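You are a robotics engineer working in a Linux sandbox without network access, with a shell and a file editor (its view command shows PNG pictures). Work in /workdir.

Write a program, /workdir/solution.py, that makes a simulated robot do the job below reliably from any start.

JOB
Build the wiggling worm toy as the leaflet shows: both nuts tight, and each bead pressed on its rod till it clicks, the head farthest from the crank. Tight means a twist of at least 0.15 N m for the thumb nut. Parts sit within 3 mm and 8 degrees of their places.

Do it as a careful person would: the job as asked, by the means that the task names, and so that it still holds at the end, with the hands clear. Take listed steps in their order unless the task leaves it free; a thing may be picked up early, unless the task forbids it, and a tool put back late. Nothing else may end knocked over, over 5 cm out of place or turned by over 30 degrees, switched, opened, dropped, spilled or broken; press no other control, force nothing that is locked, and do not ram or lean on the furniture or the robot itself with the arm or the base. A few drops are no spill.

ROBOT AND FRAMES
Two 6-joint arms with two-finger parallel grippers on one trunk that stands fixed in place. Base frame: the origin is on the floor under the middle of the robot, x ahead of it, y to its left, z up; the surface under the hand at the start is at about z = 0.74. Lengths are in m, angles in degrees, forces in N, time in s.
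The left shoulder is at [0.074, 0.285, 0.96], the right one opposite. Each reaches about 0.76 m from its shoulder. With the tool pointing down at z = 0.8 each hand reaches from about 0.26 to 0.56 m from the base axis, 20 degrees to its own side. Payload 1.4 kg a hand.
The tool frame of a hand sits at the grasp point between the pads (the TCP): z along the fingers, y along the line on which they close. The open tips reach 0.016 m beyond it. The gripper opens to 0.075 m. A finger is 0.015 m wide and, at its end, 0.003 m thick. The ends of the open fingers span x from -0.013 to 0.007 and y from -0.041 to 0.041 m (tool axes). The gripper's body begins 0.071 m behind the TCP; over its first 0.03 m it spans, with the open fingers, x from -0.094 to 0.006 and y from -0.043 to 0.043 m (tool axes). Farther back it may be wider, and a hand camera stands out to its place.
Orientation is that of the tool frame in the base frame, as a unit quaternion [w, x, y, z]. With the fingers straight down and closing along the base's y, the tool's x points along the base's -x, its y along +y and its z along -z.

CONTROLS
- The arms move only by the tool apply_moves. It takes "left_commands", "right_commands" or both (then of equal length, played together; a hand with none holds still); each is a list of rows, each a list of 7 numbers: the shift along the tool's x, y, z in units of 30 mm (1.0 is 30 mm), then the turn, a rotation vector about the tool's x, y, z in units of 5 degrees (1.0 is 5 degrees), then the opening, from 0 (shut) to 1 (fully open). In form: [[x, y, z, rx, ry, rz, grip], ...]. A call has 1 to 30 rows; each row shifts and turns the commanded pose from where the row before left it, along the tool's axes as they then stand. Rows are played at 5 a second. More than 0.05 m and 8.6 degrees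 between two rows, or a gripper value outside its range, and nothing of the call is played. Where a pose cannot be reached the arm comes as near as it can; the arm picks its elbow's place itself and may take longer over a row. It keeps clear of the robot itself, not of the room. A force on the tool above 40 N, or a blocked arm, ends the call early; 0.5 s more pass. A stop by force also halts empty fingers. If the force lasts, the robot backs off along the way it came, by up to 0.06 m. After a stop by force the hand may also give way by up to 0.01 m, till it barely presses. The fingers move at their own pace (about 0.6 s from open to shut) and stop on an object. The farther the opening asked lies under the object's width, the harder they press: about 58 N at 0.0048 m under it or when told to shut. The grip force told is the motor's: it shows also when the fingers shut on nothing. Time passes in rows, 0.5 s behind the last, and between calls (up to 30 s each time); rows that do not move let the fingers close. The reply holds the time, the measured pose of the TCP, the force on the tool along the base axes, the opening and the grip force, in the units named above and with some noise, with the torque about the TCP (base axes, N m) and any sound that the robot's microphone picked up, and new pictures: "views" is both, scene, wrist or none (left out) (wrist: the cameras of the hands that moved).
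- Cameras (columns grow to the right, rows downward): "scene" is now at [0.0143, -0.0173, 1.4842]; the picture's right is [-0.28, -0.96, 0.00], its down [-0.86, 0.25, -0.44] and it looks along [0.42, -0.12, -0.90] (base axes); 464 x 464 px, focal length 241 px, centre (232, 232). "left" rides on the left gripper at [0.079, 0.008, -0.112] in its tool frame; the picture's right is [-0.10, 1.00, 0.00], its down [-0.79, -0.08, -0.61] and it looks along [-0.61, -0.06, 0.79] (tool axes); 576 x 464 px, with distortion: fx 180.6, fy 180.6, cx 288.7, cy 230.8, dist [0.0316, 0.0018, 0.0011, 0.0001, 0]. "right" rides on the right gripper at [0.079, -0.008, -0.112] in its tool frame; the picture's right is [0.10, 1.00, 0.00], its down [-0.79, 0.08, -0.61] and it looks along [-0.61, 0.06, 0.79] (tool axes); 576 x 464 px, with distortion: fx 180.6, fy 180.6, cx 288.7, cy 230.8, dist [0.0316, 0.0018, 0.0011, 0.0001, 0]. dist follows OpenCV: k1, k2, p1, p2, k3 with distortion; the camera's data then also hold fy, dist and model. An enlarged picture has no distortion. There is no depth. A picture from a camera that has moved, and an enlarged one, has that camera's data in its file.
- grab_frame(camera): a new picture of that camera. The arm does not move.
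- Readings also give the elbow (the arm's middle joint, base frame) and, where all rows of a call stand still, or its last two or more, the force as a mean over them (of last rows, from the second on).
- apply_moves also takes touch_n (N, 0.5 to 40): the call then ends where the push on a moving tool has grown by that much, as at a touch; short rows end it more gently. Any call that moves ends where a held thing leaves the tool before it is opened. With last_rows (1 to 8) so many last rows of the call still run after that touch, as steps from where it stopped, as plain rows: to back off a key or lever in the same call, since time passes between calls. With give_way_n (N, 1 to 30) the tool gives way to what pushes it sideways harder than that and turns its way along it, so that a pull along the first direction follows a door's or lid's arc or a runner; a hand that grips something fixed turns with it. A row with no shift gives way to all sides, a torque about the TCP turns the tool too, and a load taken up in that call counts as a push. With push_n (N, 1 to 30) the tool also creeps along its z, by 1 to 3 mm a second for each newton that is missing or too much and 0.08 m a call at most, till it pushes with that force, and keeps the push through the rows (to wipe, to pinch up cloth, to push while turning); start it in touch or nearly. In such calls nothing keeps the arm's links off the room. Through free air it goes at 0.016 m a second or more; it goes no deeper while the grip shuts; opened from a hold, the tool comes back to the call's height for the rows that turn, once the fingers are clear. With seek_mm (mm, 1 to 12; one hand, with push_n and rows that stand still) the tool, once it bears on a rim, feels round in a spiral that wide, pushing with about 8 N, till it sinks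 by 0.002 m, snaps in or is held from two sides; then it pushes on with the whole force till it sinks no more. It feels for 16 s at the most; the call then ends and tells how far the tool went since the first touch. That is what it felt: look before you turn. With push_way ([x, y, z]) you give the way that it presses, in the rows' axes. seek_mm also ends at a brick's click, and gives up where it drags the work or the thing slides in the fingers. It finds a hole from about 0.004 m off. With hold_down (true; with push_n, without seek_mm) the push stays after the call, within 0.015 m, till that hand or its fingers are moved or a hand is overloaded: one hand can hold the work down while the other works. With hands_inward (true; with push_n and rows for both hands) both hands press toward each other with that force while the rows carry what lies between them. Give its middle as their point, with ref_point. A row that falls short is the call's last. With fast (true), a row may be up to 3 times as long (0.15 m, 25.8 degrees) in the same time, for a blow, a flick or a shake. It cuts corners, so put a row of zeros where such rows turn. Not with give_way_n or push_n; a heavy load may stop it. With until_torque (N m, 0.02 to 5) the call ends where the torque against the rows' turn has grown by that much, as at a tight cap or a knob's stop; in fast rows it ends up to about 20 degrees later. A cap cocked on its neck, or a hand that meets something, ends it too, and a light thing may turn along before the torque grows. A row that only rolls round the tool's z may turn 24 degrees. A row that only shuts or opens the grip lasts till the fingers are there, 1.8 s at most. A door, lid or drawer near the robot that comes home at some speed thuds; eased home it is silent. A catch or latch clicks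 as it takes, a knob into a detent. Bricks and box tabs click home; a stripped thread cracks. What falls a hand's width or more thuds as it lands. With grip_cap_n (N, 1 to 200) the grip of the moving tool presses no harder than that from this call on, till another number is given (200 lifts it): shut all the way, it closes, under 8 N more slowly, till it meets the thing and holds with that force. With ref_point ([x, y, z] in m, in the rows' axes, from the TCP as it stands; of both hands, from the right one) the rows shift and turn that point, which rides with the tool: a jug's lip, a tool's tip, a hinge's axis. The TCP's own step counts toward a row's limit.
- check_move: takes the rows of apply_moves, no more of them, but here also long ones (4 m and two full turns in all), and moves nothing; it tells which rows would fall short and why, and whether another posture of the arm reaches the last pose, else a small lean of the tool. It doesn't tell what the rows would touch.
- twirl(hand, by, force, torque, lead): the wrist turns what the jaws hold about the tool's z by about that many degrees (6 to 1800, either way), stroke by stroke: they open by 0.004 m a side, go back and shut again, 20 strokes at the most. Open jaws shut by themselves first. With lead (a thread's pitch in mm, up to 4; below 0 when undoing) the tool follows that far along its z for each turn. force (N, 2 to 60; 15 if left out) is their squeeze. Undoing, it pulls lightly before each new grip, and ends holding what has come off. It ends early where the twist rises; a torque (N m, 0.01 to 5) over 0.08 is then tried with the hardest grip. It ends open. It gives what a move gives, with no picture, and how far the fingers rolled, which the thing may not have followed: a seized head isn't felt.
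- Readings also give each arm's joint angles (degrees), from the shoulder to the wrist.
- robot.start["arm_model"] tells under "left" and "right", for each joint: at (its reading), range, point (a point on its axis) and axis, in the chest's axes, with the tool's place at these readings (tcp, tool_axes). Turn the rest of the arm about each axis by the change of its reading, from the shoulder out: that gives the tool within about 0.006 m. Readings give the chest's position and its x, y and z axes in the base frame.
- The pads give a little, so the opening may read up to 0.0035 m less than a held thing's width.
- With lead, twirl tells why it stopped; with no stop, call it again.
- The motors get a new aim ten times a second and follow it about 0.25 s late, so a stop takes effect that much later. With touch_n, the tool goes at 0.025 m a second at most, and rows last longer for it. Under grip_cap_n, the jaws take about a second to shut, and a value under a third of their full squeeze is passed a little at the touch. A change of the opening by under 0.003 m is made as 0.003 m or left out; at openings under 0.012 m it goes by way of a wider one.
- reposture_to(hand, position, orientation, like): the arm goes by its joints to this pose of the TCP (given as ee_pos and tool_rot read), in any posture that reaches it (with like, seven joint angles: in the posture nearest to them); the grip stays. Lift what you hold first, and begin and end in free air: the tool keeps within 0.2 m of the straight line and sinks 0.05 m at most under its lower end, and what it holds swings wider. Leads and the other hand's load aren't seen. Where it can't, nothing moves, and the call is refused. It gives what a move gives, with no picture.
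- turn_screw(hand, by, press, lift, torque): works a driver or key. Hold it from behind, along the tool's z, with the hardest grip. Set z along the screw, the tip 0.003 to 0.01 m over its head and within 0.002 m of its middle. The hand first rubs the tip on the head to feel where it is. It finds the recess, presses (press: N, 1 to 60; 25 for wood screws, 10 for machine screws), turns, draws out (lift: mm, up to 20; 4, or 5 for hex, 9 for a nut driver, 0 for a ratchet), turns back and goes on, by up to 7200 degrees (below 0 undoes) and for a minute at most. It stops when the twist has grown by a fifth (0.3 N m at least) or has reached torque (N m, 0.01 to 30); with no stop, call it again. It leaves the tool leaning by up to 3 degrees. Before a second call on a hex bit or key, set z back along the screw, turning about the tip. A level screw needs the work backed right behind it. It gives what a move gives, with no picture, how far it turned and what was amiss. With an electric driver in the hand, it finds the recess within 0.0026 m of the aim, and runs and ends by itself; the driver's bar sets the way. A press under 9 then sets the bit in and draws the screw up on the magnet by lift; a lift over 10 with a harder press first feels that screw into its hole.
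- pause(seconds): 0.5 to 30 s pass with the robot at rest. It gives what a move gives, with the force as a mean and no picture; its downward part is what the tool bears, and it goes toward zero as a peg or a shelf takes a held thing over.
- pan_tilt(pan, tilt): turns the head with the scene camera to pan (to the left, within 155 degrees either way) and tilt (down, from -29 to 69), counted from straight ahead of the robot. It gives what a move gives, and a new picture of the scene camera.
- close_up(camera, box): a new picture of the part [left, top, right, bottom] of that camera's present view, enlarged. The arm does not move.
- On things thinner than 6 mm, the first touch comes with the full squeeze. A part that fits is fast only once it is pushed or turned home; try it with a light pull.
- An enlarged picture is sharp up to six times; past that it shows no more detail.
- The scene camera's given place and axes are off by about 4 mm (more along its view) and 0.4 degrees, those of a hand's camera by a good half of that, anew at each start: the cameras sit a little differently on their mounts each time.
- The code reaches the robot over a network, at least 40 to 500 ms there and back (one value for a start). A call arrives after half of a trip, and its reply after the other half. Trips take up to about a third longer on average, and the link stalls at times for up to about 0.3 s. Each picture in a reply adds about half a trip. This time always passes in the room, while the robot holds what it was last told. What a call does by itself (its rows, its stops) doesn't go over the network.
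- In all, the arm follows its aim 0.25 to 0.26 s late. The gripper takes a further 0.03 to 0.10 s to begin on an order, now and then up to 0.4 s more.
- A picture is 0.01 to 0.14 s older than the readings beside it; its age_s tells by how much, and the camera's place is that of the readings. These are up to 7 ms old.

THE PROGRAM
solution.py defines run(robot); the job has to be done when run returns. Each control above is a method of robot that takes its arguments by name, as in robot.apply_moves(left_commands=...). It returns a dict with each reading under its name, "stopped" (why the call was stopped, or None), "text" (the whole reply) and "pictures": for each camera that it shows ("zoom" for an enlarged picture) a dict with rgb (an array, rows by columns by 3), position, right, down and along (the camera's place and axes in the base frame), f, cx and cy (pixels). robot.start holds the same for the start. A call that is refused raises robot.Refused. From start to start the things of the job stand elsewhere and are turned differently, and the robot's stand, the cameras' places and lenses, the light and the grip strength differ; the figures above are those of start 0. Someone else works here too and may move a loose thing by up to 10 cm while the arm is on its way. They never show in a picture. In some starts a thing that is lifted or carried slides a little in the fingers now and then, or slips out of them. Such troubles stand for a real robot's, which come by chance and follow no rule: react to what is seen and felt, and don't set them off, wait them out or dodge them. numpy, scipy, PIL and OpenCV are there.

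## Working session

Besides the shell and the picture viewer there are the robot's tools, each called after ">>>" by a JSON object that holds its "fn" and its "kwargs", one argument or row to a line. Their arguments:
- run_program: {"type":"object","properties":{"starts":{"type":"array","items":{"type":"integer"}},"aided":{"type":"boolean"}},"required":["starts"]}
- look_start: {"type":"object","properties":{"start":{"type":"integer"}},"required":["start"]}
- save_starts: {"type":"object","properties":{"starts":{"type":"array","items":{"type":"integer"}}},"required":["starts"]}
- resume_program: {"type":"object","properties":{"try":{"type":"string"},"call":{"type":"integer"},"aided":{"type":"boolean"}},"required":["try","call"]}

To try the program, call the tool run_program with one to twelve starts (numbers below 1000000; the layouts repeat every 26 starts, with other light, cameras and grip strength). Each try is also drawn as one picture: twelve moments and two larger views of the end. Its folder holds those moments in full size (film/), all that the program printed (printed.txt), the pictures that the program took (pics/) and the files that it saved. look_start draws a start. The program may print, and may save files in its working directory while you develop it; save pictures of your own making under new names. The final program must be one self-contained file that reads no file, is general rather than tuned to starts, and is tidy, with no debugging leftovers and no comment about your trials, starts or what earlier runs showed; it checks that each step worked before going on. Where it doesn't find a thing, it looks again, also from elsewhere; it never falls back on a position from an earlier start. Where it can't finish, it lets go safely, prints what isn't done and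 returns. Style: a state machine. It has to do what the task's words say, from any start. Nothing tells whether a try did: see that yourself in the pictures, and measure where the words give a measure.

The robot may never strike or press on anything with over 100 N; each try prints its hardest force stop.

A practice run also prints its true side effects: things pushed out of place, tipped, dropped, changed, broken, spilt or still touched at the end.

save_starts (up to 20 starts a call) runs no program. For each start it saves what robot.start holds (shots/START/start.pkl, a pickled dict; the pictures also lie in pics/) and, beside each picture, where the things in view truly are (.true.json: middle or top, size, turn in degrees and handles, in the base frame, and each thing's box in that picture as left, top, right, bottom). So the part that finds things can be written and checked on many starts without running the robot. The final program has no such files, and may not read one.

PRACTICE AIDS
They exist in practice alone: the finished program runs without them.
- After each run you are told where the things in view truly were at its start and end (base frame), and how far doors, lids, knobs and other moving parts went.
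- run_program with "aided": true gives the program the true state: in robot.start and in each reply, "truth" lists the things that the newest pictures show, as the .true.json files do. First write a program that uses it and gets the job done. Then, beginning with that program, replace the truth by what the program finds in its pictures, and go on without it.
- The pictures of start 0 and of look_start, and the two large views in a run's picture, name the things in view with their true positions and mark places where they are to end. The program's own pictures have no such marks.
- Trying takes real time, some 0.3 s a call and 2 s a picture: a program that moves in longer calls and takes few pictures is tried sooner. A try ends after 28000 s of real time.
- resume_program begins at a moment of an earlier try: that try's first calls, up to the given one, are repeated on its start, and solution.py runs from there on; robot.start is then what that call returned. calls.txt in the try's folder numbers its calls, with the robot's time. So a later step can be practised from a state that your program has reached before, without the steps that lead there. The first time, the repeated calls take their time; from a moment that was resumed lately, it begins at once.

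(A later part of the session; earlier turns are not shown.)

```bash
cd /workdir && cat src/arm.py
```

```text
# ---------------------------------------------------------------- an arm
JAWS, HARDEST = 0.075, 200  # widest opening, and the cap (N) that doesn't limit the grip
PAD = mm(0, 0, 9.5)  # middle of the fingertips' pads in the tool's axes
# A finger's edges and the balls that fill it, with y counted from its pad; then the balls of the rest of the hand.
FINGER_BACK = np.array([(6.5, 2.73, 15), (6.5, 7.39, -11), (6.5, 16.23, -32)]) / 1000
FINGER_FACE = np.array([(6.5, 0, 16), (-5, 0.07, 16), (-13, -0.18, 6.6), (-30, 0.87, -11.5)]) / 1000
FINGER_BALLS = np.array([(4.7, 1.3, 14.2, 1.9), (-3.5, 1.3, 14.2, 1.9), (4, 1.8, 7, 2.6), (-3, 1.8, 7, 2.6),
                         (-10, 1.8, 6, 2.6), (3, 2.7, -2, 3.5), (-7, 2.7, -2, 3.5), (-18, 2.7, -3, 3.5),
                         (2, 3.5, -12, 5), (-11, 3.5, -12, 5), (-26, 3.5, -13, 5), (0, 6, -25, 8), (-18, 6, -25, 8),
                         (-38, 5, -24, 8), (-3, 9, -43, 12), (-26, 9, -43, 12), (-52, 6, -37, 12), (-76, 4, -45, 13),
                         (-8, 6, -63, 15), (-42, 6, -63, 15), (-76, 4, -63, 15)]) / 1000
HAND_BALLS = np.array([(x, y, -90, 27) for x in (-16, -44, -72) for y in (-21, 21)]
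                      + [(x, y, -82, 12) for x in (-3, -85) for y in (-34, 34)]
                      + [(-44, 0, -125, 38), (-44, 0, -166, 42), (25, 0, -125, 16), (55, 0, -125, 16),
                         (86, -8, -121, 24), (86, 8, -121, 24)]) / 1000


def finger_outline(width):
    rows = [edge(a, b, n) for line, counts in ((FINGER_BACK, (12, 12)), (FINGER_FACE, (5, 6, 12)))
            for a, b, n in zip(line, line[1:], counts)] + [edge(mm(6.5, 0.5, 16), mm(6.5, 2.1, 16), 4)]
    rows = np.vstack(rows) + np.r_[width / 2 * EY, 0, 0, 0]
    return np.vstack([rows, rows * (1, -1, 1, 1, -1, 1)])


def hand_balls(width):
    finger = FINGER_BALLS + (0, width / 2, 0, 0)
    return np.vstack([finger, finger * (1, -1, 1, 1), HAND_BALLS])


def hanging(y):
    """Axes of a hand that closes along y and points down as steeply as it then can."""
    z = unit(y[2] * y - EZ)
    return np.c_[np.cross(y, z), y, z]


def backed(tool, height):
    """A hand's pose drawn upward along the faces of its pads."""
    way = EZ - tool.R[..., 2:, 1] * tool.R[..., 1]
    return tool.shifted(height * way / (np.linalg.norm(way, axis=-1, keepdims=True) + 1e-9))


def features(T):
    """Numbers for poses that differ by 1 where these are 0.1 m or 50 degrees apart."""
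    return np.concatenate([10 * T.p, 0.8 * T.R.reshape(*T.p.shape[:-1], 9)], -1)


def eased(n):
    return 0.5 - 0.5 * np.cos(np.pi * np.arange(1, n + 1) / n)


class Slipped(Exception):
    """The held part has left the fingers."""


class Hindered(Exception):
    """A step can't go on as planned."""


class Arm:
    """An arm, moved by where its hand truly is. The motors' readings are off by joint offsets, by sag under
    the arm's weight, by play and by how the arm stands; a Kalman filter learns these from what the hand's camera
    sees of the mat. What they leave unexplained is kept as a stray shift for each pose that it has looked from."""
    LAG = vec(0.15, 0.27, 0.19, 0.16, 0.18, 0.2)  # degrees by which friction makes each joint trail its aim
    PLAY = vec(0.12, 0.1, 0.1, 0.15, 0.15, 0.2)
    # The errors' likely sizes: stray shift; play, offset and sag of the joints; tilt and shift of the arm's base.
    PRIOR = np.r_[mm(1.5, 1.5, 1), PLAY, [3.0] * 6, 0.2, 0.2, 1.0, 1.0, 1.0, mm(10, 6, 2)]
    STIFFNESS = vec(80, 80, 80, 10, 10, 10)
    MASSES = vec(1.47, 0.98, 0.47, 0.4, 0.6)

    def __init__(self, robot, side):
        self.robot, self.side = robot, side
        self.chain, self.camera = Chain(side), Camera(robot, side)
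        self.errors, self.doubt = np.zeros(len(self.PRIOR)), np.diag(self.PRIOR ** 2)
        self.marks = np.empty((0, 15))  # rows of a pose's features and the stray shift there
        self.read(robot.start)
        self.aim, self.lag, self.strive, self.opening = self.chain.pose(self.q), np.zeros(6), np.zeros(6), JAWS
        self.told_mount = self.mount = self.aim.inv() @ self.camera.first.told
        self.mat, self.fixes, self.fixed_at, self.fingers_seen = None, 0, self.q, 0.0
        self.held, self.in_hand, self.sounds = None, None, ""
        self.rest = Pose(tool_axes(-15 * self.chain.sign, 26), (0.30, -0.37 * self.chain.sign, 1.07))

    # ---- where the hand is
    def read(self, reply):
        w, x, y, z = reply[self.side + "_tool_rot"]
        self.q = self.chain.solve(Pose(Rotation.from_quat([x, y, z, w]).as_matrix(), reply[self.side + "_ee_pos"]))[0]
        self.force = vec(*reply.get(self.side + "_mean force", reply[self.side + "_wrist_force"]))
        self.moment = vec(*reply[self.side + "_moment"])
        self.width = reply[self.side + "_gripper_width"]
        self.reply = reply

    def error_terms(self, q):
        """How the filter's angle errors add to the joint angles in a posture."""
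        points, axes, tool = self.chain.joints(q)
        middles = np.concatenate([(points[..., 1:5, :] + points[..., 2:, :]) / 2, tool @ [mm(-44, 0, -90)]], -2)
        moment = self.MASSES @ ((middles[..., None, :, :] - points[..., None, :]) * np.triu(np.ones((6, 6)))[:, 1:, None])
        torque = 9.81 * (axes[..., 1] * moment[..., 0] - axes[..., 0] * moment[..., 1])
        each = np.broadcast_to(np.eye(6), torque.shape + (6,))
        return np.concatenate([each, each, (each * torque[..., None])[..., 1:5]], -1)

    @property
    def stand(self):
        return Pose().turned(turn(EY, self.errors[-4]), self.chain.base).shifted(self.errors[-3:])

    def nearness(self, T):
        return (np.sum((features(T)[..., None, :] - self.marks[:, :12]) ** 2, -1) + 1e-9) ** -2

    def stray(self, T):
        weights = self.nearness(T)
        return weights @ self.marks[:, 12:] / (weights.sum(-1, keepdims=True) + 1)

    def true_pose(self, q):
        T = self.stand @ self.chain.pose(q + self.error_terms(q) @ self.errors[3:-4])
        return T.shifted(self.stray(T.shifted(self.stray(T))))

    def angles(self, T):
        """The readings at which the hand truly has a pose."""
        q = true = self.chain.solve(self.stand.inv() @ T.shifted(-self.stray(T)))[0]
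        for _ in range(2):
            q = true - self.error_terms(q) @ self.errors[3:-4]
        return q

    def shift_base(self, shift):
        self.errors[9] += self.chain.sign * heading(shift)
        self.errors[-3:] = shift @ (self.chain.base + self.errors[-3:]) - self.chain.base

    @property
    def tool(self):
        return self.true_pose(self.q)

    @property
    def load(self):
        """Pose of the held part."""
        return self.tool @ self.in_hand

    @property
    def is_calibrated(self):
        return self.fixes >= 3 and self.fingers_seen > 0.45

    @property
    def has_lost_load(self):
        return bool(self.held) and self.width < 0.45 * THICKNESS[self.held.kind]

    @property
    def heard_snap(self):
        return "snap" in self.sounds or "click" in self.sounds

    def picture(self, way, focal):
        view = self.camera.view(way, focal)
        self.q = self.chain.solve(view.told @ self.told_mount.inv())[0]
        view.pose = self.mount
        finger = np.vstack([FINGER_BACK, FINGER_FACE, mm(6.5, 0, -60), mm(6.5, 22, -60), mm(-70, 0, -40)])
        for piece in ((0, 1, 3, 4, 5), (1, 2, 5, 6, 7, 8, 9)):
            for s in (1, -1):
                view.block((finger[list(piece)] + self.width / 2 * EY) * (1, s, 1))
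        view.pose = self.tool @ self.mount
        return view

    def zoom(self, point, size):
        """An enlarged picture that shows about size (m) round a point."""
        way = (self.tool @ self.mount).inv() @ point
        return self.picture(way, self.camera.first.h * max(way[2], 0.05) / size)

    def sensitivity(self):
        """How the camera's pose (shift, turn) changes with the filter's errors."""
        terms = self.error_terms(self.q)
        points, axes, tool = self.chain.joints(self.q + terms @ self.errors[3:-4])
        points, axes = np.vstack([points, self.chain.base]), np.vstack([axes, EY])
        turns = np.radians(np.vstack([np.cross(axes, tool @ self.mount.p - points).T, axes.T]))
        return np.c_[np.eye(6, 3), turns[:, :6] @ terms, turns[:, 6], np.eye(6, 3)]

    def learn(self, pose, info):
        """Corrects the errors by a measured pose of the camera."""
        noise, before = 1.5 * np.linalg.inv(info) + np.diag([0.00008 ** 2] * 3 + [0.0003 ** 2] * 3), self.errors
        tool = pose @ self.mount.inv()
        before[:3] = self.stray(tool)
        self.marks = np.vstack([self.marks[self.nearness(tool) < 16], np.r_[features(tool), before[:3]]])
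        for _ in range(3):
            H, guess = self.sensitivity(), self.tool @ self.mount
            gain = self.doubt @ H.T @ np.linalg.inv(H @ self.doubt @ H.T + noise)
            self.errors = before + gain @ (np.r_[pose.p - guess.p, rotvec(pose.R @ guess.R.T)] + H @ (self.errors - before))
            self.marks[-1, 12:] = self.errors[:3]
        self.doubt, self.fixes = self.doubt - gain @ H @ self.doubt, self.fixes + 1

    def forget_play(self):
        """What is known of the stray shift and of the joints' play fades as the arm moves."""
        fade = np.r_[[0.7 * np.exp(-norm(self.q - self.fixed_at) / 20)] * 9, np.ones(len(self.PRIOR) - 9)]
        self.errors, self.fixed_at = self.errors * fade, self.q
        self.doubt = self.doubt * np.outer(fade, fade) + np.diag((1 - fade ** 2) * self.PRIOR ** 2)

    def look(self):
        """A wide picture, with which the hand's pose is corrected if it shows enough of the mat."""
        view = self.picture(vec(0, -0.52, 1), 320)
        self.forget_play()
        H = self.sensitivity()[:3]
        spread = min(0.007 + np.sqrt(np.trace(H @ self.doubt @ H.T)), 0.02)
        found = fit_grid([view], self.mat, view.pose, spread, 8.0 if self.fixes < 3 else 3.0)
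        view.located = found is not None and view.pose.gap(found[0])[0] < 2.2 * spread
        before = self.tool  # DEV
        if view.located:
            self.learn(*found)
            log("   look", self.side, (self.tool.p - before.p) * 1e3, np.degrees(rotvec(self.tool.R @ before.R.T)), vec(*fit_grid.last))  # DEV
        else:  # DEV
            log("   look", self.side, "no grid", found and view.pose.gap(found[0]), vec(*fit_grid.last))  # DEV
        view.pose = self.tool @ self.mount
        return view

    def find_fingers(self):
        """Corrects the camera's place on the hand by where it sees the fingertips."""
        views = []
        for width in (0.022, 0.06):
            self.grip(width)
            views.append(self.picture(vec(0, 0.07, 1), 650))
            views[-1].pose, views[-1].width = self.told_mount, self.width

        def shape(x, view):
            rows = finger_outline(view.width) + np.r_[x, 0, 0, 0]
            return rows, np.ones(len(rows), bool)

        def dark(view):
            on = [(0.0065, s * (view.width / 2 + 0.006), z) for s in (-1, 1) for z in mm(-20, -25, -30)]
            return (view.val < 1.35 * np.median(view.sample(view.project(on), view.val)) + 0.03) & (view.sat < 0.33)

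        fit = max((Fit(views, shape, y * EY, [0.01] * 3, mm(4, 3, 2, 1, 0.5, 0.3), dark) for y in mm(-4, 0, 4)),
                  key=lambda f: f.share)
        log("fingers", self.side, fit.x * 1e3, fit.share)  # DEV
        if fit.share > max(self.fingers_seen, 0.45):
            self.mount, self.fingers_seen = self.told_mount.shifted(-fit.x), fit.share

    # ---- what the arm can do
    def strain(self, T):
        """How awkward poses are for the arm: 0 at best, infinite where they are out of reach.
        An arm whose wrist droops far under its reading strays much as it nears its full stretch."""
        q, spare = self.chain.solve(self.stand.inv() @ T)
        q = q - self.errors[9:15]
        margin = np.minimum(q - self.chain.LOW, self.chain.HIGH - q).min(-1)
        cost = 4 / np.maximum(margin, 2) + ((q[..., 4] - 90) / 70) ** 2 + (q[..., 5] / 130) ** 2
        cost += np.minimum(0.0045 * max(self.errors[12] - 1.5, 0) / np.maximum(spare, 0.002), 1.7) ** 2
        aloft = np.min((T @ HAND_BALLS[:, :3])[..., 2] - HAND_BALLS[:, 3], -1) > MAT_Z + 0.006
        return np.where((spare > 0.002) & (margin > 2) & aloft, cost + 0.003 / np.maximum(spare, 0.002), np.inf)

    def clearance(self, room, T, width, load=np.empty((0, 4))):
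        """Least gaps between the room and the arm at poses, with balls that it carries (tool axes).
        The robot keeps well off its own trunk, by where it reads the hand to be."""
        q, hand = self.angles(T), hand_balls(width)
        arm = np.concatenate([moved_balls(T, np.vstack([hand, load])), self.chain.forearm(self.chain.solve(T)[0])], 1)
        off_trunk = Room().clearance(moved_balls(self.chain.pose(q), hand), 0.03)
        return np.minimum(room.clearance(arm), np.maximum(off_trunk - 0.01, 0.35 * off_trunk) - min(room.margin, 0))

    def effort(self, room, T, width, rise):
        """How awkward and how cramped it is to come down to poses from a rise above them."""
        cost, gap = (self.strain(T) + self.strain(backed(T, rise))) / 2, np.full(len(T.p), 0.02)
        for h in (0, 0.003, rise / 2, rise):
            live = np.isfinite(cost) & (gap > 0.002)
            if live.any():
                gap[live] = np.minimum(gap[live], self.clearance(room, backed(T[live], h), width) + 0.002 * (h == 0))
        return np.where(gap > 0.002, cost + 0.003 / np.maximum(gap, 0.002) - 0.15, np.inf)

    def bulk(self):
        """Balls that fill the arm as it stands."""
        points = self.chain.joints(self.q)[0]
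        links = np.vstack([np.linspace(a, b, 8) for a, b in zip(points[1:4], points[2:5])])
        return np.vstack([moved_balls(self.tool, hand_balls(self.width)), np.c_[links, np.full(len(links), 0.045)],
                          self.chain.forearm(self.q)])

    def gaps(self, room, T):
        """Least gaps to the room at poses, with the fingers as they are and with what they hold."""
        load = moved_balls(self.in_hand, self.held.balls()) if self.held else np.empty((0, 4))
        return self.clearance(room, T, self.width, load)

    # ---- moving
    def send(self, aims, **options):
        """Plays one row for each aim. Tells whether all were played."""
        for first in range(0, len(aims), 30):
            rows = []
            for aim in aims[first:first + 30]:
                step, self.aim = self.aim.inv() @ aim, aim
                rows.append([*map(float, step.p / 0.03), *map(float, np.degrees(rotvec(step.R)) / 5),
                             float(np.clip(self.opening / JAWS, 0, 1))])
            self.read(self.robot.apply_moves(**{self.side + "_commands": rows}, **options))
            self.sounds += str(self.reply.get("heard", ""))
            stopped = self.reply["stopped"] or "out of reach" in self.reply["text"]
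            if stopped:
                self.aim, self.lag, self.strive = self.chain.pose(self.q), np.zeros(6), np.zeros(6)
            if self.has_lost_load:
                raise Slipped("the part has slipped from the fingers")
            if stopped:
                return False
        return True

    def follow(self, postures, free=True, wait=1, strive=np.zeros(6), **options):
        """Goes through joint angles, each aimed at so that friction brings the joints to rest on them, and
        by strive beyond. In free air, where the arm comes to rest also tells where the motors' aim is."""
        aims, last, before = [], self.q, self.strive
        for k, q in enumerate(postures):
            self.lag, last = np.clip(self.lag + 1.5 * (q - last), -self.LAG, self.LAG), q
            self.strive = before + (strive - before) * min((k + 1) / min(len(postures), 4), 1)
            start, aim = aims[-1] if aims else self.aim, self.chain.pose(q + self.lag + self.strive)
            n = int(max(vec(*start.gap(aim)) / (0.048, 8.3))) + 1
            aims += [start.towards(aim, (i + 1) / n) for i in range(n)]
        played = self.send(aims + aims[-1:] * wait, **options)
        if played and free:
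            seen = self.chain.pose(self.q + self.lag)
            self.aim = self.aim.towards(seen, min(0.45 + self.aim.gap(seen)[0] / 0.008, 1))
        return played

    def move(self, T, speed=0.06, **options):
        """Goes straight to a pose."""
        start = self.tool
        n = int(max(vec(*start.gap(T)) / (0.2 * speed, 4))) + 1
        return self.follow(self.angles(stacked(start.towards(T, (k + 1) / n) for k in range(n))), **options)

    def settle(self, T, within=0.0009, points=(PAD,), tries=4):
        """Corrects the hand's pose till some points (tool axes) are close to where they belong.
        Tells how far off they stay."""
        before = np.inf
        for k in range(tries + 1):
            miss = np.linalg.norm((self.tool @ points - T @ points) * (1, 1, 0.5), axis=1).max()
            if miss < within or miss > max(0.003, 0.7 * before) or k == tries:
                return miss
            before = miss
            self.move(T)

    def push(self, poses, force, point=PAD, wait=2, **options):
        """Goes through poses, aiming beyond them by as much as the soft joints need to bear down with a
        force at a point (tool axes)."""
        postures = [self.angles(T) for T in poses]
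        torque = self.chain.jacobian(postures[-1]).T @ np.r_[-force * EZ, np.cross(poses[-1].R @ point, -force * EZ)]
        return self.follow(postures, False, wait, np.degrees(torque / self.STIFFNESS), **options)

    def raised(self, q, height, part=1.0):
        """A posture with the hand lifted part of the way to a height, and drawn in as far as that needs."""
        low = self.true_pose(q)
        high, inward = low.shifted(part * max(height - low.p[2], 0) * EZ), unit((self.chain.base - low.p) * (1, 1, 0))
        near = stacked(high.shifted(d * inward) for d in np.arange(0, 0.2, 0.005))
        reached = np.isfinite(self.strain(near))
        return self.angles(near[np.argmax(reached)] if reached.any() else low)

    def ways_to(self, T):
        """Chains of postures that lead to a pose, each with the margin that it should keep: first straight or
        raised ones, then those in which the joints take turns."""
        first, last, lower = self.q, self.angles(T), min(self.tool.p[2], T.p[2])
        parts, slants = (0.33, 0.67, 1), ((0, 0), (0.25, 0), (0, 0.25), (0.25, 0.25))
        for margin, height, (up, down) in itertools.product((0.009, 0.003), lower + np.arange(0, 0.3, 0.025), slants):
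            yield margin, ([first] + [self.raised(first + up * t * (last - first), height, t) for t in parts]
                           + [self.raised(last + down * t * (first - last), height, t) for t in parts[::-1]] + [last])
        for k, draw in enumerate(np.random.default_rng(0).uniform(0, 1, (300, 12))):
            middle = self.raised(first + draw[:6] * (last - first) + 30 * draw[6] * vec(0, 1, -1, 0, 0, 0), lower + 0.3 * draw[7])
            aside = np.r_[10 * draw[9:] - 5, 0, 0, 0] * (k % 2)
            above = [self.raised(q + aside, self.true_pose(q).p[2] + 0.06 * draw[8]) for q in (first, last)]
            yield 0.009 - 2e-5 * k, [first, above[0], middle, above[1], last]

    def route(self, room, T):
        """Joint angles along a clear way to a pose, or None."""
        ends = stacked([self.tool, T])
        at_ends = self.gaps(room, ends) - 0.0015
        for margin, stops in self.ways_to(T):
            dense = np.vstack([np.linspace(a, b, 2 + int(norm(b - a) / 10)) for a, b in zip(stops, stops[1:])])
            poses = list(self.chain.pose(dense))
            rows = np.cumsum([0] + [max(vec(*a.gap(b)) / (0.024, 5.2)) + 1e-6 for a, b in zip(poses, poses[1:])])

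            def along(parts):
                return np.array([np.interp(parts * rows[-1], rows, column) for column in dense.T]).T

            way = self.true_pose(along(np.linspace(0, 1, int(5 * rows[-1]) + 3)))
            far = np.linalg.norm(way.p[:, None] - ends.p, axis=2)
            need = np.min(at_ends + 0.1 * far + np.clip(-at_ends, 0, 0.5 * far), 1, initial=margin)
            if np.all(self.gaps(room, way) > need):
                return along(eased(int(rows[-1]) + 3))
        return None

    def rise_clear(self, room):
        """Draws the hand straight up out of anything that it or its load is close to."""
        rises = stacked(backed(self.tool, height) for height in np.arange(0, 0.08, 0.004))
        gaps = np.where(np.isfinite(self.strain(rises)), self.gaps(room, rises), -1)
        k = np.argmax(gaps > 0.002)
        if k and gaps[:k].min() > gaps[0] - 0.01:
            log("   RISE", k * 4, gaps[0] * 1e3)  # DEV
            self.move(backed(rises[k], 0.004), 0.04)

    def travel(self, room, T, opening=None):
        """Goes to a pose by a clear way. The fingers close to a given opening before that, or open to it after."""
        self.rise_clear(room)
        if opening and opening < self.opening:
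            self.grip(opening)
        way = self.route(room, T)
        if way is None:  # DEV
            log("   NO ROUTE", self.side, self.tool.p, T.p, self.gaps(room, stacked([self.tool, T])) * 1e3)  # DEV
        if way is None or not self.follow(way, wait=2) or self.tool.gap(T)[0] > 0.015:
            raise Hindered(f"the {self.side} arm can't get where it has to")
        if opening and opening > self.opening:
            self.grip(opening)

    def grip(self, width, force=HARDEST):
        self.opening = width
        self.send([self.aim] * 2, grip_cap_n=force)


class Head:
    """The scene camera. Its pose is corrected by the mat's grid."""

    def __init__(self, robot, arms):
        self.robot, self.arms, self.camera, self.pose = robot, arms, Camera(robot, "scene"), None

    def turn(self, pan, tilt):
        self.pose = View(self.robot.pan_tilt(pan=float(pan), tilt=float(tilt))["pictures"]["scene"]).told

    def zoom(self, point, size):
        way = self.pose.inv() @ point
        return self.place(self.camera.view(way, self.camera.first.h * way[2] / size))

    def locate(self, views, mat):
        """Fits the camera to the mat's grid, sharing the mismatch between the two. Gives the mat's pose, or None."""
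        found = fit_grid(views, mat, self.pose, 0.01, 0.5)
        if found is None:
            return None
        shift, along = self.pose.p - found[0].p, found[0].R[:, 2]
        shift = (shift - 0.8 * along * shift[2] / along[2]) * (1, 1, 0)
        self.pose = found[0].shifted(shift)
        for view in views:
            self.place(view)
        return mat.shifted(shift)

    def follow_mat(self, view):
        """All places are reckoned from the mat: where a view shows that it has slid, the robot counts as moved."""
        mat = self.arms[0].mat
        found = fit_grid([view], mat, self.pose, 0.008, 1.0)
        if found is None:
            return
        (pose, info), ways = found, np.c_[np.eye(6, 2), np.r_[np.cross(EZ, self.pose.p - mat.p), EZ]]
        seen = np.r_[pose.p - self.pose.p, rotvec(pose.R @ self.pose.R.T)]
        x, y, yaw = np.linalg.solve(ways.T @ info @ ways, ways.T @ info @ seen)
        if 0.0007 < np.hypot(x, y) + 0.15 * abs(yaw) < 0.025:
            log("   MAT", x * 1e3, y * 1e3, np.degrees(yaw), vec(*fit_grid.last))  # DEV
            shift = Pose().turned(rot(yaw * EZ), mat.p).shifted(vec(x, y, 0))
            view.pose = self.pose = shift @ self.pose
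            for arm in self.arms:
                arm.shift_base(shift)

    def place(self, view):
        """Gives a view the camera's pose and marks what the arms hide in it."""
        view.pose = self.pose
        view.blocked[:] = 0
        balls = np.vstack([arm.bulk() for arm in self.arms])
        balls = balls[(self.pose.inv() @ balls[:, :3])[:, 2] > 0.1]
        for (u, v), r in zip(view.project(balls[:, :3]), view.scale(balls[:, :3]) * (balls[:, 3] + 0.003)):
            cv2.circle(view.blocked, (int(u), int(v)), int(r), 1.0, -1)
        return view
```

```bash
cd /workdir && sed -n 1,420p src/job.py
```

```text
# ---------------------------------------------------------------- the job
NAMES = {"card": "grass card", "bar": "guide bar", "nut": "thumb nut {}", "rod": "push rod {}",
         "grey": "grey bead on rod {}", "blue": "blue bead on rod {}", "head": "head on rod {}"}
# The points of a part that have to meet their holes, slots or pins.
KEYS = {"card": [mm(0, 118, 0), mm(0, -118, 0)], "bar": [vec(0, y, -BAR_HALF[2]) for y in STUD_Y],
        "nut": [-NUT_HALF * EZ], "rod": [-ROD_HALF * EZ], **{kind: [-BEAD_FLAT * EZ] for kind in BEADS}}
ZOOM = {"card": 0.12, "bar": 0.12, "nut": 0.06, "rod": 0.12, **{kind: 0.06 for kind in BEADS}}
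PROUD = {"card": 0.0, "bar": 0.0, "nut": 0.006, "rod": 0.0, **{kind: 0.001 for kind in BEADS}}  # before it is fastened
SOCKETS = {"card": HOLDER[1][2] - CARD_START[2], "rod": RACK[1][2]}  # how deep they stand in the holder and the rack
OFFSETS = 0.001 * np.array([0 * EX, 0 * EX, -EX, 0 * EX, EX, EY, -EY])
NOOKS = np.array([mm(x, y, 0) for x in (-140, 75) for y in (-440, -260, -80, 100, 290)] + [mm(200, -330, 0)])
MOST_TRIES, MOST_TROUBLES = 24, 30
BEARING = 9.0  # N with which a hand keeps the toy from turning along with a nut
SWAY = 0.003  # how far a bead may be from its place

State = enum.Enum("State", "SURVEY CALIBRATE CHOOSE SEARCH EXAMINE APPROACH TAKE INSERT SET_DOWN RELEASE "
                           "SCREW TIGHTEN PRESS INSPECT ALIGN FACE STRAIGHTEN RECOVER GIVE_UP DONE")


class Fitting:
    """The way of a held part down into a seat. seat() gives its pose there and how far above that it first touches."""

    def __init__(self, arm, seat, goal):
        self.arm, self.seat, self.kind, self.tilts = arm, seat, arm.held.kind, [3, -6, 9, -12, 6]
        home, self.entry = seat()
        self.spin = Pose(home.R.T @ goal.R)
        self.keys = self.spin.inv() @ np.array(KEYS[self.kind])

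    def goal(self):
        return self.seat()[0] @ self.spin

    def above(self, height, shift=0 * EZ, yaw=0.0):
        """Pose of the hand that holds the part so high above its first touch."""
        return self.goal().turned(turn(EZ, yaw)).shifted((self.entry + height) * EZ + shift) @ self.arm.in_hand.inv()

    def misses(self):
        return self.arm.load @ self.keys - self.goal() @ self.keys

    def depth(self):
        return max(self.entry - self.misses()[:, 2].max() - 0.001, 0)

    def is_in(self, within):
        log("   miss", *self.misses() * 1e3, "entry", self.entry * 1e3)  # DEV
        return self.misses()[:, 2].max() < PROUD[self.kind] + within

    def feel_in(self, offset):
        """Sets the part down lightly, rubs it toward its hole whenever it doesn't sink, and follows it down."""
        arm, points = self.arm, self.arm.in_hand @ self.keys
        lead, yaw = offset + 0.0005 * unit((arm.chain.base - arm.tool.p) * (1, 1, 0)), 0.0
        arm.settle(self.above(0.003, lead), 0.002, points, 1)
        arm.look()
        arm.settle(self.above(0.003, lead), 0.0009, points, 3)
        log("   hover", *self.misses() * 1e3)  # DEV
        arm.move(self.above(-0.004, lead), 0.015, free=False)
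        rubs, reached = 2 if self.kind in BEADS else 6, 0.0
        while not self.is_in(0.0012):
            misses, depth = self.misses(), self.depth()
            height = max(-0.004 - min(4 * depth, depth + 0.014), PROUD[self.kind] - self.entry - 0.003)
            if depth > reached + 0.001:
                lead, offset, yaw, rubs, reached = 0 * EZ, 0 * EZ, 0.0, max(rubs, 4), depth
                arm.move(self.above(height), 0.025, free=False)
                continue
            if rubs == 0:
                break
            lead = np.clip(lead - 0.8 * (misses.mean(0) - offset), -0.004, 0.004) * (1, 1, 0)
            if len(misses) > 1:
                yaw = np.clip(yaw - 0.8 * heading(arm.load @ self.goal().inv()), -1.5, 1.5)
            ways = [lead + 0.002 * R[:, 0] for R in ROUND[::4]] + [lead]
            arm.follow([arm.angles(self.above(height, way, yaw)) for way in ways], free=False)
            rubs -= 1
            if rubs % 2:
                arm.look()
        return self.is_in(0.005)

    def lay(self):
        """Sets the part down on level ground. Tells whether it has got there."""
        self.arm.settle(self.above(0.004), 0.0015, tries=2)
        self.arm.look()
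        self.arm.move(self.above(-0.002), 0.015, free=False)
        log("   down", *self.misses() * 1e3)  # DEV
        return self.misses()[:, 2].mean() < 0.005

    def withdraw(self):
        """Draws the part straight up. A rod that was wedged is held aslant, and is tried at another slant next."""
        arm, depth = self.arm, self.depth()
        arm.move(arm.tool.shifted((depth + STAND_OFF[self.kind]) * EZ), 0.04)
        if self.kind == "rod" and 0.002 < depth < 0.018 and self.tilts:
            arm.in_hand = arm.in_hand.turned(turn(EY, self.tilts.pop(0)), arm.in_hand @ self.keys[0])


class Job:
    """The state machine. Each state has a method of its name, which gives the next state."""

    def __init__(self, robot):
        self.arms = [Arm(robot, side) for side in ("left", "right")]
        self.head, self.bench = Head(robot, self.arms), None
        self.todo, self.tries, self.flaws = list(STEPS), collections.Counter(), []
        self.arm, self.part, self.plan, self.stroke = self.arms[0], None, None, None
        self.gaze, self.leaning, self.sways = 0.0, [], collections.defaultdict(float)
        self.troubles = (Slipped, Hindered, robot.Refused, np.linalg.LinAlgError)

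    def run(self, state=State.SURVEY):
        while state is not State.DONE:
            state = dev_hook(self, state)  # DEV
            try:
                state = getattr(self, state.name.lower())()
            except self.troubles as trouble:
                print(f"{state.name.lower()}: {trouble}")
                log("TROUBLE", repr(trouble))  # DEV
                state = State.DONE if state is State.GIVE_UP else State.RECOVER

    # ---- helpers
    def room(self, *without, margin=0.0):
        return self.bench.room(self.arm.held, *without, margin=margin) if self.bench else Room()

    def try_again(self, what, most):
        self.tries[what] += 1
        return self.tries[what] <= most

    def step_done(self):
        self.todo.pop(0)
        self.bench.leeway = 0.0
        return State.CHOOSE

    def park(self, *arms):
        for arm in arms:
            if arm.tool.gap(arm.rest)[0] > 0.03:
                arm.travel(self.room(), arm.rest)

    def use(self, arm):
        self.park(*(other for other in self.arms if other is not arm))
        self.arm = arm

    def view_from(self, point, tools, costs):
        """Brings an open hand to the best of some poses to see a point from. Tells whether it can get to one."""
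        costs = costs + 8 * self.bench.hidden_share(point, tools @ self.arm.mount.p)
        for _ in range(3):
            arm, tool = best_pose(self.arms, self.room(margin=0.007), tools, costs, 0.056, 0.02)
            if arm is None:
                break
            self.use(arm)
            if arm.route(self.room(), tool) is not None:
                arm.travel(self.room(), tool, 0.056)
                return True
            costs = np.where(np.linalg.norm(tools.R - tool.R, axis=(1, 2)) < 0.6, np.inf, costs)
        return False

    def view_place(self, kind, place):
        point = self.bench.home(kind, place)[0].p * (1, 1, 0) + (MAT_Z + 0.14) * EZ
        return self.view_from(point, *all_round(point + mm(-30, 0, 40), 25))

    def toy_view(self):
        view = self.head.zoom(self.bench.toy @ mm(0, 0, 70), 0.35)
        self.head.follow_mat(view)
        return view

    def watch_toy(self):
        """Views from the working hand and from the head, by which the hand and the toy are followed."""
        views = [self.toy_view(), self.arm.look()][::-1]
        if self.arm.held:
            self.arm.held.pose = self.arm.load
        if not self.bench.track_toy(views):
            raise Hindered("the toy isn't seen where it was")
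        return views

    def measure_load(self, views):
        """Measures how the held part sits in the fingers. Tells whether the views show it well enough."""
        arm, part = self.arm, self.arm.held
        long = part.kind in ("card", "bar")
        views = views + [arm.zoom(arm.tool @ PAD if long else arm.load.p, ZOOM[part.kind])]
        part.pose = arm.load
        tilt = (1, 3, 1) if long else (1, 1, 0) if part.kind == "rod" else (1, 3, 4)
        in_pads = dict(axes=hanging(arm.tool.R[:, 1]), pivot=arm.tool @ PAD if long else None)
        fit = self.bench.fit(views, part.kind, arm.load, FINE, mm(1.3, 0.7, 1.2), tilt, **in_pads)
        guesses = [arm.load]
        if fit.share < 0.7:
            guesses += self.bench.seek(views, part.kind, arm.load, mm(11, 1, 20 if long else 14), (0, 15, 0), **in_pads)
        slid = max((self.bench.fit(views, part.kind, guess, reaches, mm(6, 1, 6), (1, 8, 2), **in_pads)
                    for guess, reaches in zip(guesses, (WIDE, FINE, FINE))), key=lambda f: f.share)
        log("   in hand", fit.x[:3] * 1e3, np.degrees(fit.x[3:6]) if len(fit.x) > 4 else "", (arm.load.inv() @ slid.pose).p * 1e3, fit.share, fit.count, slid.share)  # DEV
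        fit = slid if slid.share > max(fit.share + 0.08, 0.5) and slid.count > fit.count + 7 else fit
        dbg("hand_" + part.kind, views, fit, pose=fit.pose, tool=arm.tool, toy=self.bench.toy, before=arm.load)  # DEV
        if fit.share < (0.5 if long else 0.35):
            return False
        part.pose, arm.in_hand = fit.pose, arm.tool.inv() @ fit.pose
        return True

    def let_go(self):
        """Opens the fingers a little and lifts them off the part."""
        arm = self.arm
        if arm.held:
            arm.held.pose, arm.held = arm.load, None
        arm.grip(min(arm.width + 0.008, JAWS))
        arm.move(backed(arm.tool, LIFT), 0.05)

    def still_lies(self, views):
        """Whether the chosen part lies where it was seen. If it is gone, it is looked for round about.
        Where the hand can't see it from above, it gets one try by feel before that."""
        bench, part, before = self.bench, self.part, self.part.pose
        if not bench.confirm(views, part):
            views = [views[0], self.head.zoom(before.p, 0.34)]
            if not bench.confirm(views[1:], part):
                hidden = not any(bench.shows(view, part) for view in views)
                if hidden and not part.bad_grips:
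                    return True
                bench.parts.remove(part)
                bench.update(views[:1], [part.kind], before.p, 0.13)
                bench.empty_spots += [before.p] * (part.kind in ROUND_KINDS and not hidden)
                return False
        return before.gap(part.pose)[0] < 0.008 and angle(before.R[:, 2], part.pose.R[:, 2]) < 8

    def sits(self, part):
        """Looks at a fitted part, and tells whether it is at its place."""
        bench, views = self.bench, self.watch_toy()
        if part.kind not in ("card", "bar"):
            views.append(self.arm.zoom(part.pose.p + 0.02 * (part.kind == "rod") * EZ, ZOOM[part.kind]))
        return bench.confirm(views, part) and bench.is_home(part, PROUD[part.kind])

    def arrived(self, kind, place):
        """Looks whether a part has got to its place, and notes it there if so."""
        bench = self.bench
        part = Part(kind, bench.home(kind, place)[0].shifted(PROUD[kind] * EZ), place)
        if not self.sits(part):
            return False
        if kind == "bar":
            part.pose = bench.home(kind, place)[0]
        bench.parts.append(part)
        self.part = part
        return True

    # ---- finding the work
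    def survey(self):
        """Finds the toy's frame, the mat's grid and the parts from the head."""
        head = self.head
        self.park(*self.arms)
        for pan, tilt in ((0, 57), (-15, 62), (15, 62), (0, 45), (-35, 50), (35, 50)):
            head.turn(pan, tilt)
            along = head.pose.R[:, 2]
            whole = head.zoom(head.pose.p + along * (MAT_Z - head.pose.p[2]) / along[2], 0.9)
            toy = rough_toy(whole)
            if toy is None:
                continue
            views = [head.zoom(toy @ vec(x, y, 0), 0.36) for x in (-0.11, 0.1) for y in (-0.3, -0.06, 0.18)]
            mat = head.locate(views, find_mat(views, toy.p))
            toy = mat and rough_toy(head.place(whole))
            fit = toy and Bench(toy).fit(views, "frame", toy, np.r_[mm(10, 8), ROUGH], mm(10, 10, 0), (0, 0, 3))
            if fit and fit.share > 0.3:
                break
        else:
            raise Hindered("the toy's frame is nowhere to be seen")
        self.bench = Bench(fit.pose)
        for arm in self.arms:
            arm.mat = mat
        self.bench.update(views, NAMES)
        for part in self.bench.parts:
            part.maybe_tipped &= bool(self.bench.floor_under(part.pose.p, 0.003) < MAT_Z)
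        log("site", fit.pose.p * 1e3, heading(fit.pose), fit.share, self.bench.missing())  # DEV
        dbg("survey", views, toy=fit.pose, pts=[p.pose.p for p in self.bench.parts])  # DEV
        return State.CALIBRATE

    def calibrate(self):
        """Lets each hand see the mat from a few poses, to learn how its readings are off."""
        for arm in self.arms:
            sign = arm.chain.sign
            for farthest, y, z, yaw, pitch in ((-75, -170, 200, 0, 15), (-75, -30, 150, 20, 35), (60, -70, 150, 80, 25),
                                               (-75, -100, 150, 60, 25), (-75, -60, 190, 40, 10), (-30, -120, 170, 25, 25)):
                if not arm.is_calibrated:
                    tools = self.bench.site @ stacked(Pose(tool_axes(sign * yaw, pitch), mm(x, sign * y, z))
                                                      for x in range(farthest, -76, -15))
                    self.use(arm)
                    arm.travel(self.room(), tools[np.argmin(np.maximum(arm.strain(tools), 1.0))])
                    if arm.fingers_seen < 0.6:
                        arm.find_fingers()
                    arm.look()
            if not arm.is_calibrated:
                raise Hindered(f"the {arm.side} hand doesn't see the mat or its fingers")
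        return State.SEARCH if self.bench.missing() else State.CHOOSE

    def choose(self):
        """Picks the next step, the part for it and the grip."""
        if not self.todo:
            return State.INSPECT
        arms, bench, (kind, place) = self.arms, self.bench, self.todo[0]
        if not self.try_again((kind, place), MOST_TRIES):
            return State.GIVE_UP
        if self.part and self.part not in bench.parts and self.part.kind in bench.missing():
            return State.SEARCH
        self.part, loose = bench.fitted(kind, place), bench.loose(kind)
        if self.part:
            return State.SCREW if kind == "nut" else State.PRESS if kind in BEADS else self.step_done()
        plans = {part: best_plan(arms, bench, part, place) for part in loose if bench.is_ready(part)}
        if kind in ROUND_KINDS and not any(plans.values()):
            plans = {part: best_rest(arms, bench, part, place) for part in loose if not part.maybe_tipped}
        if any(plans.values()):
            self.part, self.plan = min((pair for pair in plans.items() if pair[1]), key=lambda pair: pair[1].cost)
            return State.APPROACH
        self.part = next((part for part in loose if part.maybe_tipped), None)
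        return State.EXAMINE if self.part else State.SEARCH

    def search(self):
        """Looks for missing parts: at the next step's place, from the head, then with the hands, first where
        one was last seen. If none is missing but none can be taken, it lets the hands come closer to things,
        and in the end looks for the loose ones anew."""
        bench, (kind, place) = self.bench, self.todo[0]
        if not self.try_again(("search", kind, place), 8):
            return State.GIVE_UP
        near, self.part = self.part.pose.p if self.part else bench.site @ NOOKS[1], None
        if not bench.missing():
            bench.leeway = min(bench.leeway + 0.0007, 0.004)
            if bench.leeway < 0.0025:
                return State.CHOOSE
            bench.parts = [part for part in bench.parts if part.place is not None or part.kind not in ROUND_KINDS + (kind,)]
        elif kind in bench.missing() and self.tries["insert", kind, place] and not bench.fitted(kind, place):
            if self.view_place(kind, place) and self.arrived(kind, place):
                return State.CHOOSE
        self.park(*self.arms)
        bench.track_toy([self.toy_view()])
        views = [self.head.zoom(bench.site @ vec(x, y, 0), 0.34) for x in (-0.11, 0.12) for y in (-0.42, -0.2, 0.02, 0.24)]
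        bench.update(views, bench.missing())
        dbg("search", views, toy=bench.toy, pts=[p.pose.p for p in bench.parts])  # DEV
        aside = 40 * OFFSETS[self.tries["search", kind, place] % len(OFFSETS)]
        spots = [vec(*near[:2], MAT_Z) + aside, *bench.site @ (NOOKS + aside)]
        while spots and bench.missing():
            near = spots.pop(int(np.argmin([norm(spot - near) for spot in spots])))
            if self.view_from(near, *all_round(near + 0.16 * EZ, 10)):
                view = self.arm.look()
                bench.update([view], bench.missing())
                dbg("sweep", view, toy=bench.toy, pts=[p.pose.p for p in bench.parts])  # DEV
        if bench.missing():
            bench.empty_spots.clear()
        log("   missing", bench.missing())  # DEV
        return State.CHOOSE

    def examine(self):
        """Looks at a bead from several sides till its hole shows, or its low middle tells that it stands on its flat."""
        bench, bead = self.bench, self.part
        tools, costs = all_round(bead.pose.p + 0.01 * EZ, 36, mm(-22, 0, 44))
        eyes = tools @ self.arm.mount.p - bead.pose.p
        eyes /= np.linalg.norm(eyes, axis=1, keepdims=True)
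        expected = [-bead.pose.R[:, 2]] * 200 if bead.pose.R[2, 2] < 0.7 else []
        unseen, close, spots, pose, height = np.vstack([spread_ways(450)[160:]] + expected), [], [], None, BEAD_FLAT
        for _ in range(4):
            news = np.sum(eyes @ unseen.T > 0.35, 1)
            if not self.view_from(bead.pose.p, tools, np.where(news > 5, 0.3 * costs - 5 * news / (news.max() + 1), np.inf)):
                break
            views = [self.arm.look(), self.arm.zoom(bead.pose.p, ZOOM[bead.kind])]
            fit = bench.fit(views[1:], bead.kind, bead.pose, WIDE, 0.004)
            if fit.share < 0.42 and not self.still_lies(views):
                return State.CHOOSE
            dbg("examine", views[1], fit, pose=fit.pose, toy=bench.toy)  # DEV
            pose, unseen = pose_by_hole(views[1], fit.pose.p), unseen[~shown(views[1], bead.pose.p, unseen, 0.35)]
            spots.append(darkest_spot(views[1], fit.pose.p))
            if views[0].located:
                close.append(views[1])
            if len(close) > 1:
                fit = bench.fit(close, bead.kind, fit.pose, WIDE, 0.004)
                bead.pose, height = fit.pose if fit.share > 0.55 else bead.pose, fit.pose.p[2] - bench.floor_under(fit.pose.p)
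            if pose or height < BEAD_FLAT:
                break
        if pose is None and height > BEAD_FLAT + 0.0003 and bench.is_level(bead.pose.p):
            pose = Pose(swing(-EZ, max(spots + [(0.18, unseen.sum(0) - EZ)], key=lambda spot: spot[0])[1]))
        bead.pose, bead.maybe_tipped = Pose(pose and pose.R, bead.pose.p), False
        log("   tilt", angle(bead.pose.R[:, 2], EZ), "unseen", len(unseen), "height", height * 1e3, truth_near(bead.pose.p))  # DEV
        return State.CHOOSE

    # ---- fitting a part
    def gape(self):
        """The opening that just clears the chosen part. The card may stand aslant between the fingers."""
        ends = self.plan.tool.inv() @ self.part.pose @ np.outer([HOLDER[1][2], CARD_HEIGHT], EZ)
        return self.plan.width + 2 * np.abs(ends[:, 1]).max() * (self.part.kind == "card")

    def approach(self):
        """Brings the open hand over the part and checks that it still lies there, with nothing new beside it."""
        plan, part, bench = self.plan, self.part, self.bench
        self.use(plan.arm)
        log("   plan", plan.arm.side, plan.cost, "at", bench.toy.inv() @ part.pose.p * 1e3, plan.arm.angles(plan.tool).round(), "pitch", np.degrees(np.arcsin(-plan.tool.R[2, :2])), "" if plan.is_home else (bench.site.inv() @ plan.goal.p * 1e3, round(angle(plan.goal.R[:, 2], EZ))))  # DEV
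        above, wide = backed(plan.tool, LIFT), min(self.gape() + 0.026, JAWS)
        roomy = self.arm.clearance(self.room(), stacked([above]), wide)[0] > 0.005
        self.arm.travel(self.room(), above, wide if roomy else self.gape() + 0.012)
        views, before, known = [self.arm.look(), self.arm.zoom(plan.tool @ PAD, ZOOM[part.kind])], part.pose, len(bench.parts)
        if not self.still_lies(views):
            return State.CHOOSE
        tipped = part.kind in BEADS and pose_by_hole(views[1], part.pose.p)
        bench.update(views[:1], ROUND_KINDS, plan.tool.p, 0.07)
        if len(bench.parts) > known or (tipped and angle(tipped.R[:, 2], before.R[:, 2]) > 8):
            part.pose = tipped or part.pose
            return State.CHOOSE
        moved = Pose(None, part.pose.p - before.p) if part.kind == "card" else part.pose @ before.inv()
        self.plan = plan._replace(tool=moved @ plan.tool)
        return State.TAKE

    def take(self):
        """Grips the part and lifts it."""
        arm, plan, part, is_card = self.arm, self.plan, self.part, self.part.kind == "card"
        arm.opening = self.gape() + 0.012
        arm.settle(backed(plan.tool, 0.02), 0.002, tries=2)
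        arm.move(backed(plan.tool, 0.004), 0.04)
        view = arm.look()
        if part.kind in ("card", "bar") and not self.still_lies([view]):
            arm.move(backed(plan.tool, LIFT))
            return State.CHOOSE
        if arm.settle(plan.tool, 0.001, tries=3) > (0.006 if is_card else 0.003):
            arm.move(backed(plan.tool, LIFT))
            raise Hindered("something is in the fingers' way")
        arm.grip(0)
        for rise in mm(4, 2, 2, 0):
            if is_card and arm.width > 1.1 * plan.width:
                log("   binds", arm.width * 1e3, (arm.tool.p - plan.tool.p) * 1e3)  # DEV
                arm.send([arm.aim.shifted(rise * EZ)] * 10)  # helps a card that binds to ride up
        log("   gripped", arm.width * 1e3, (arm.tool.p - plan.tool.p) * 1e3, arm.reply[arm.side + "_gripper_force"])  # DEV
        if not 0.9 * plan.width - 0.0017 < arm.width < 1.1 * plan.width + 0.0003:
            raise Hindered("the fingers don't hold the part as they should")
        in_hand = arm.tool.inv() @ plan.tool @ plan.in_hand
        arm.held, arm.in_hand = part, Pose(plan.in_hand.R, in_hand.p * (1, 0, 1))
        top = backed(arm.tool if is_card else plan.tool, LIFT)
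        arm.move(top, 0.025 if is_card else 0.04, free=not is_card)
        for pull in (2, 3, 4, 6, 8, 10):
            if is_card and top.p[2] - arm.tool.p[2] > 0.6 * LIFT:
```

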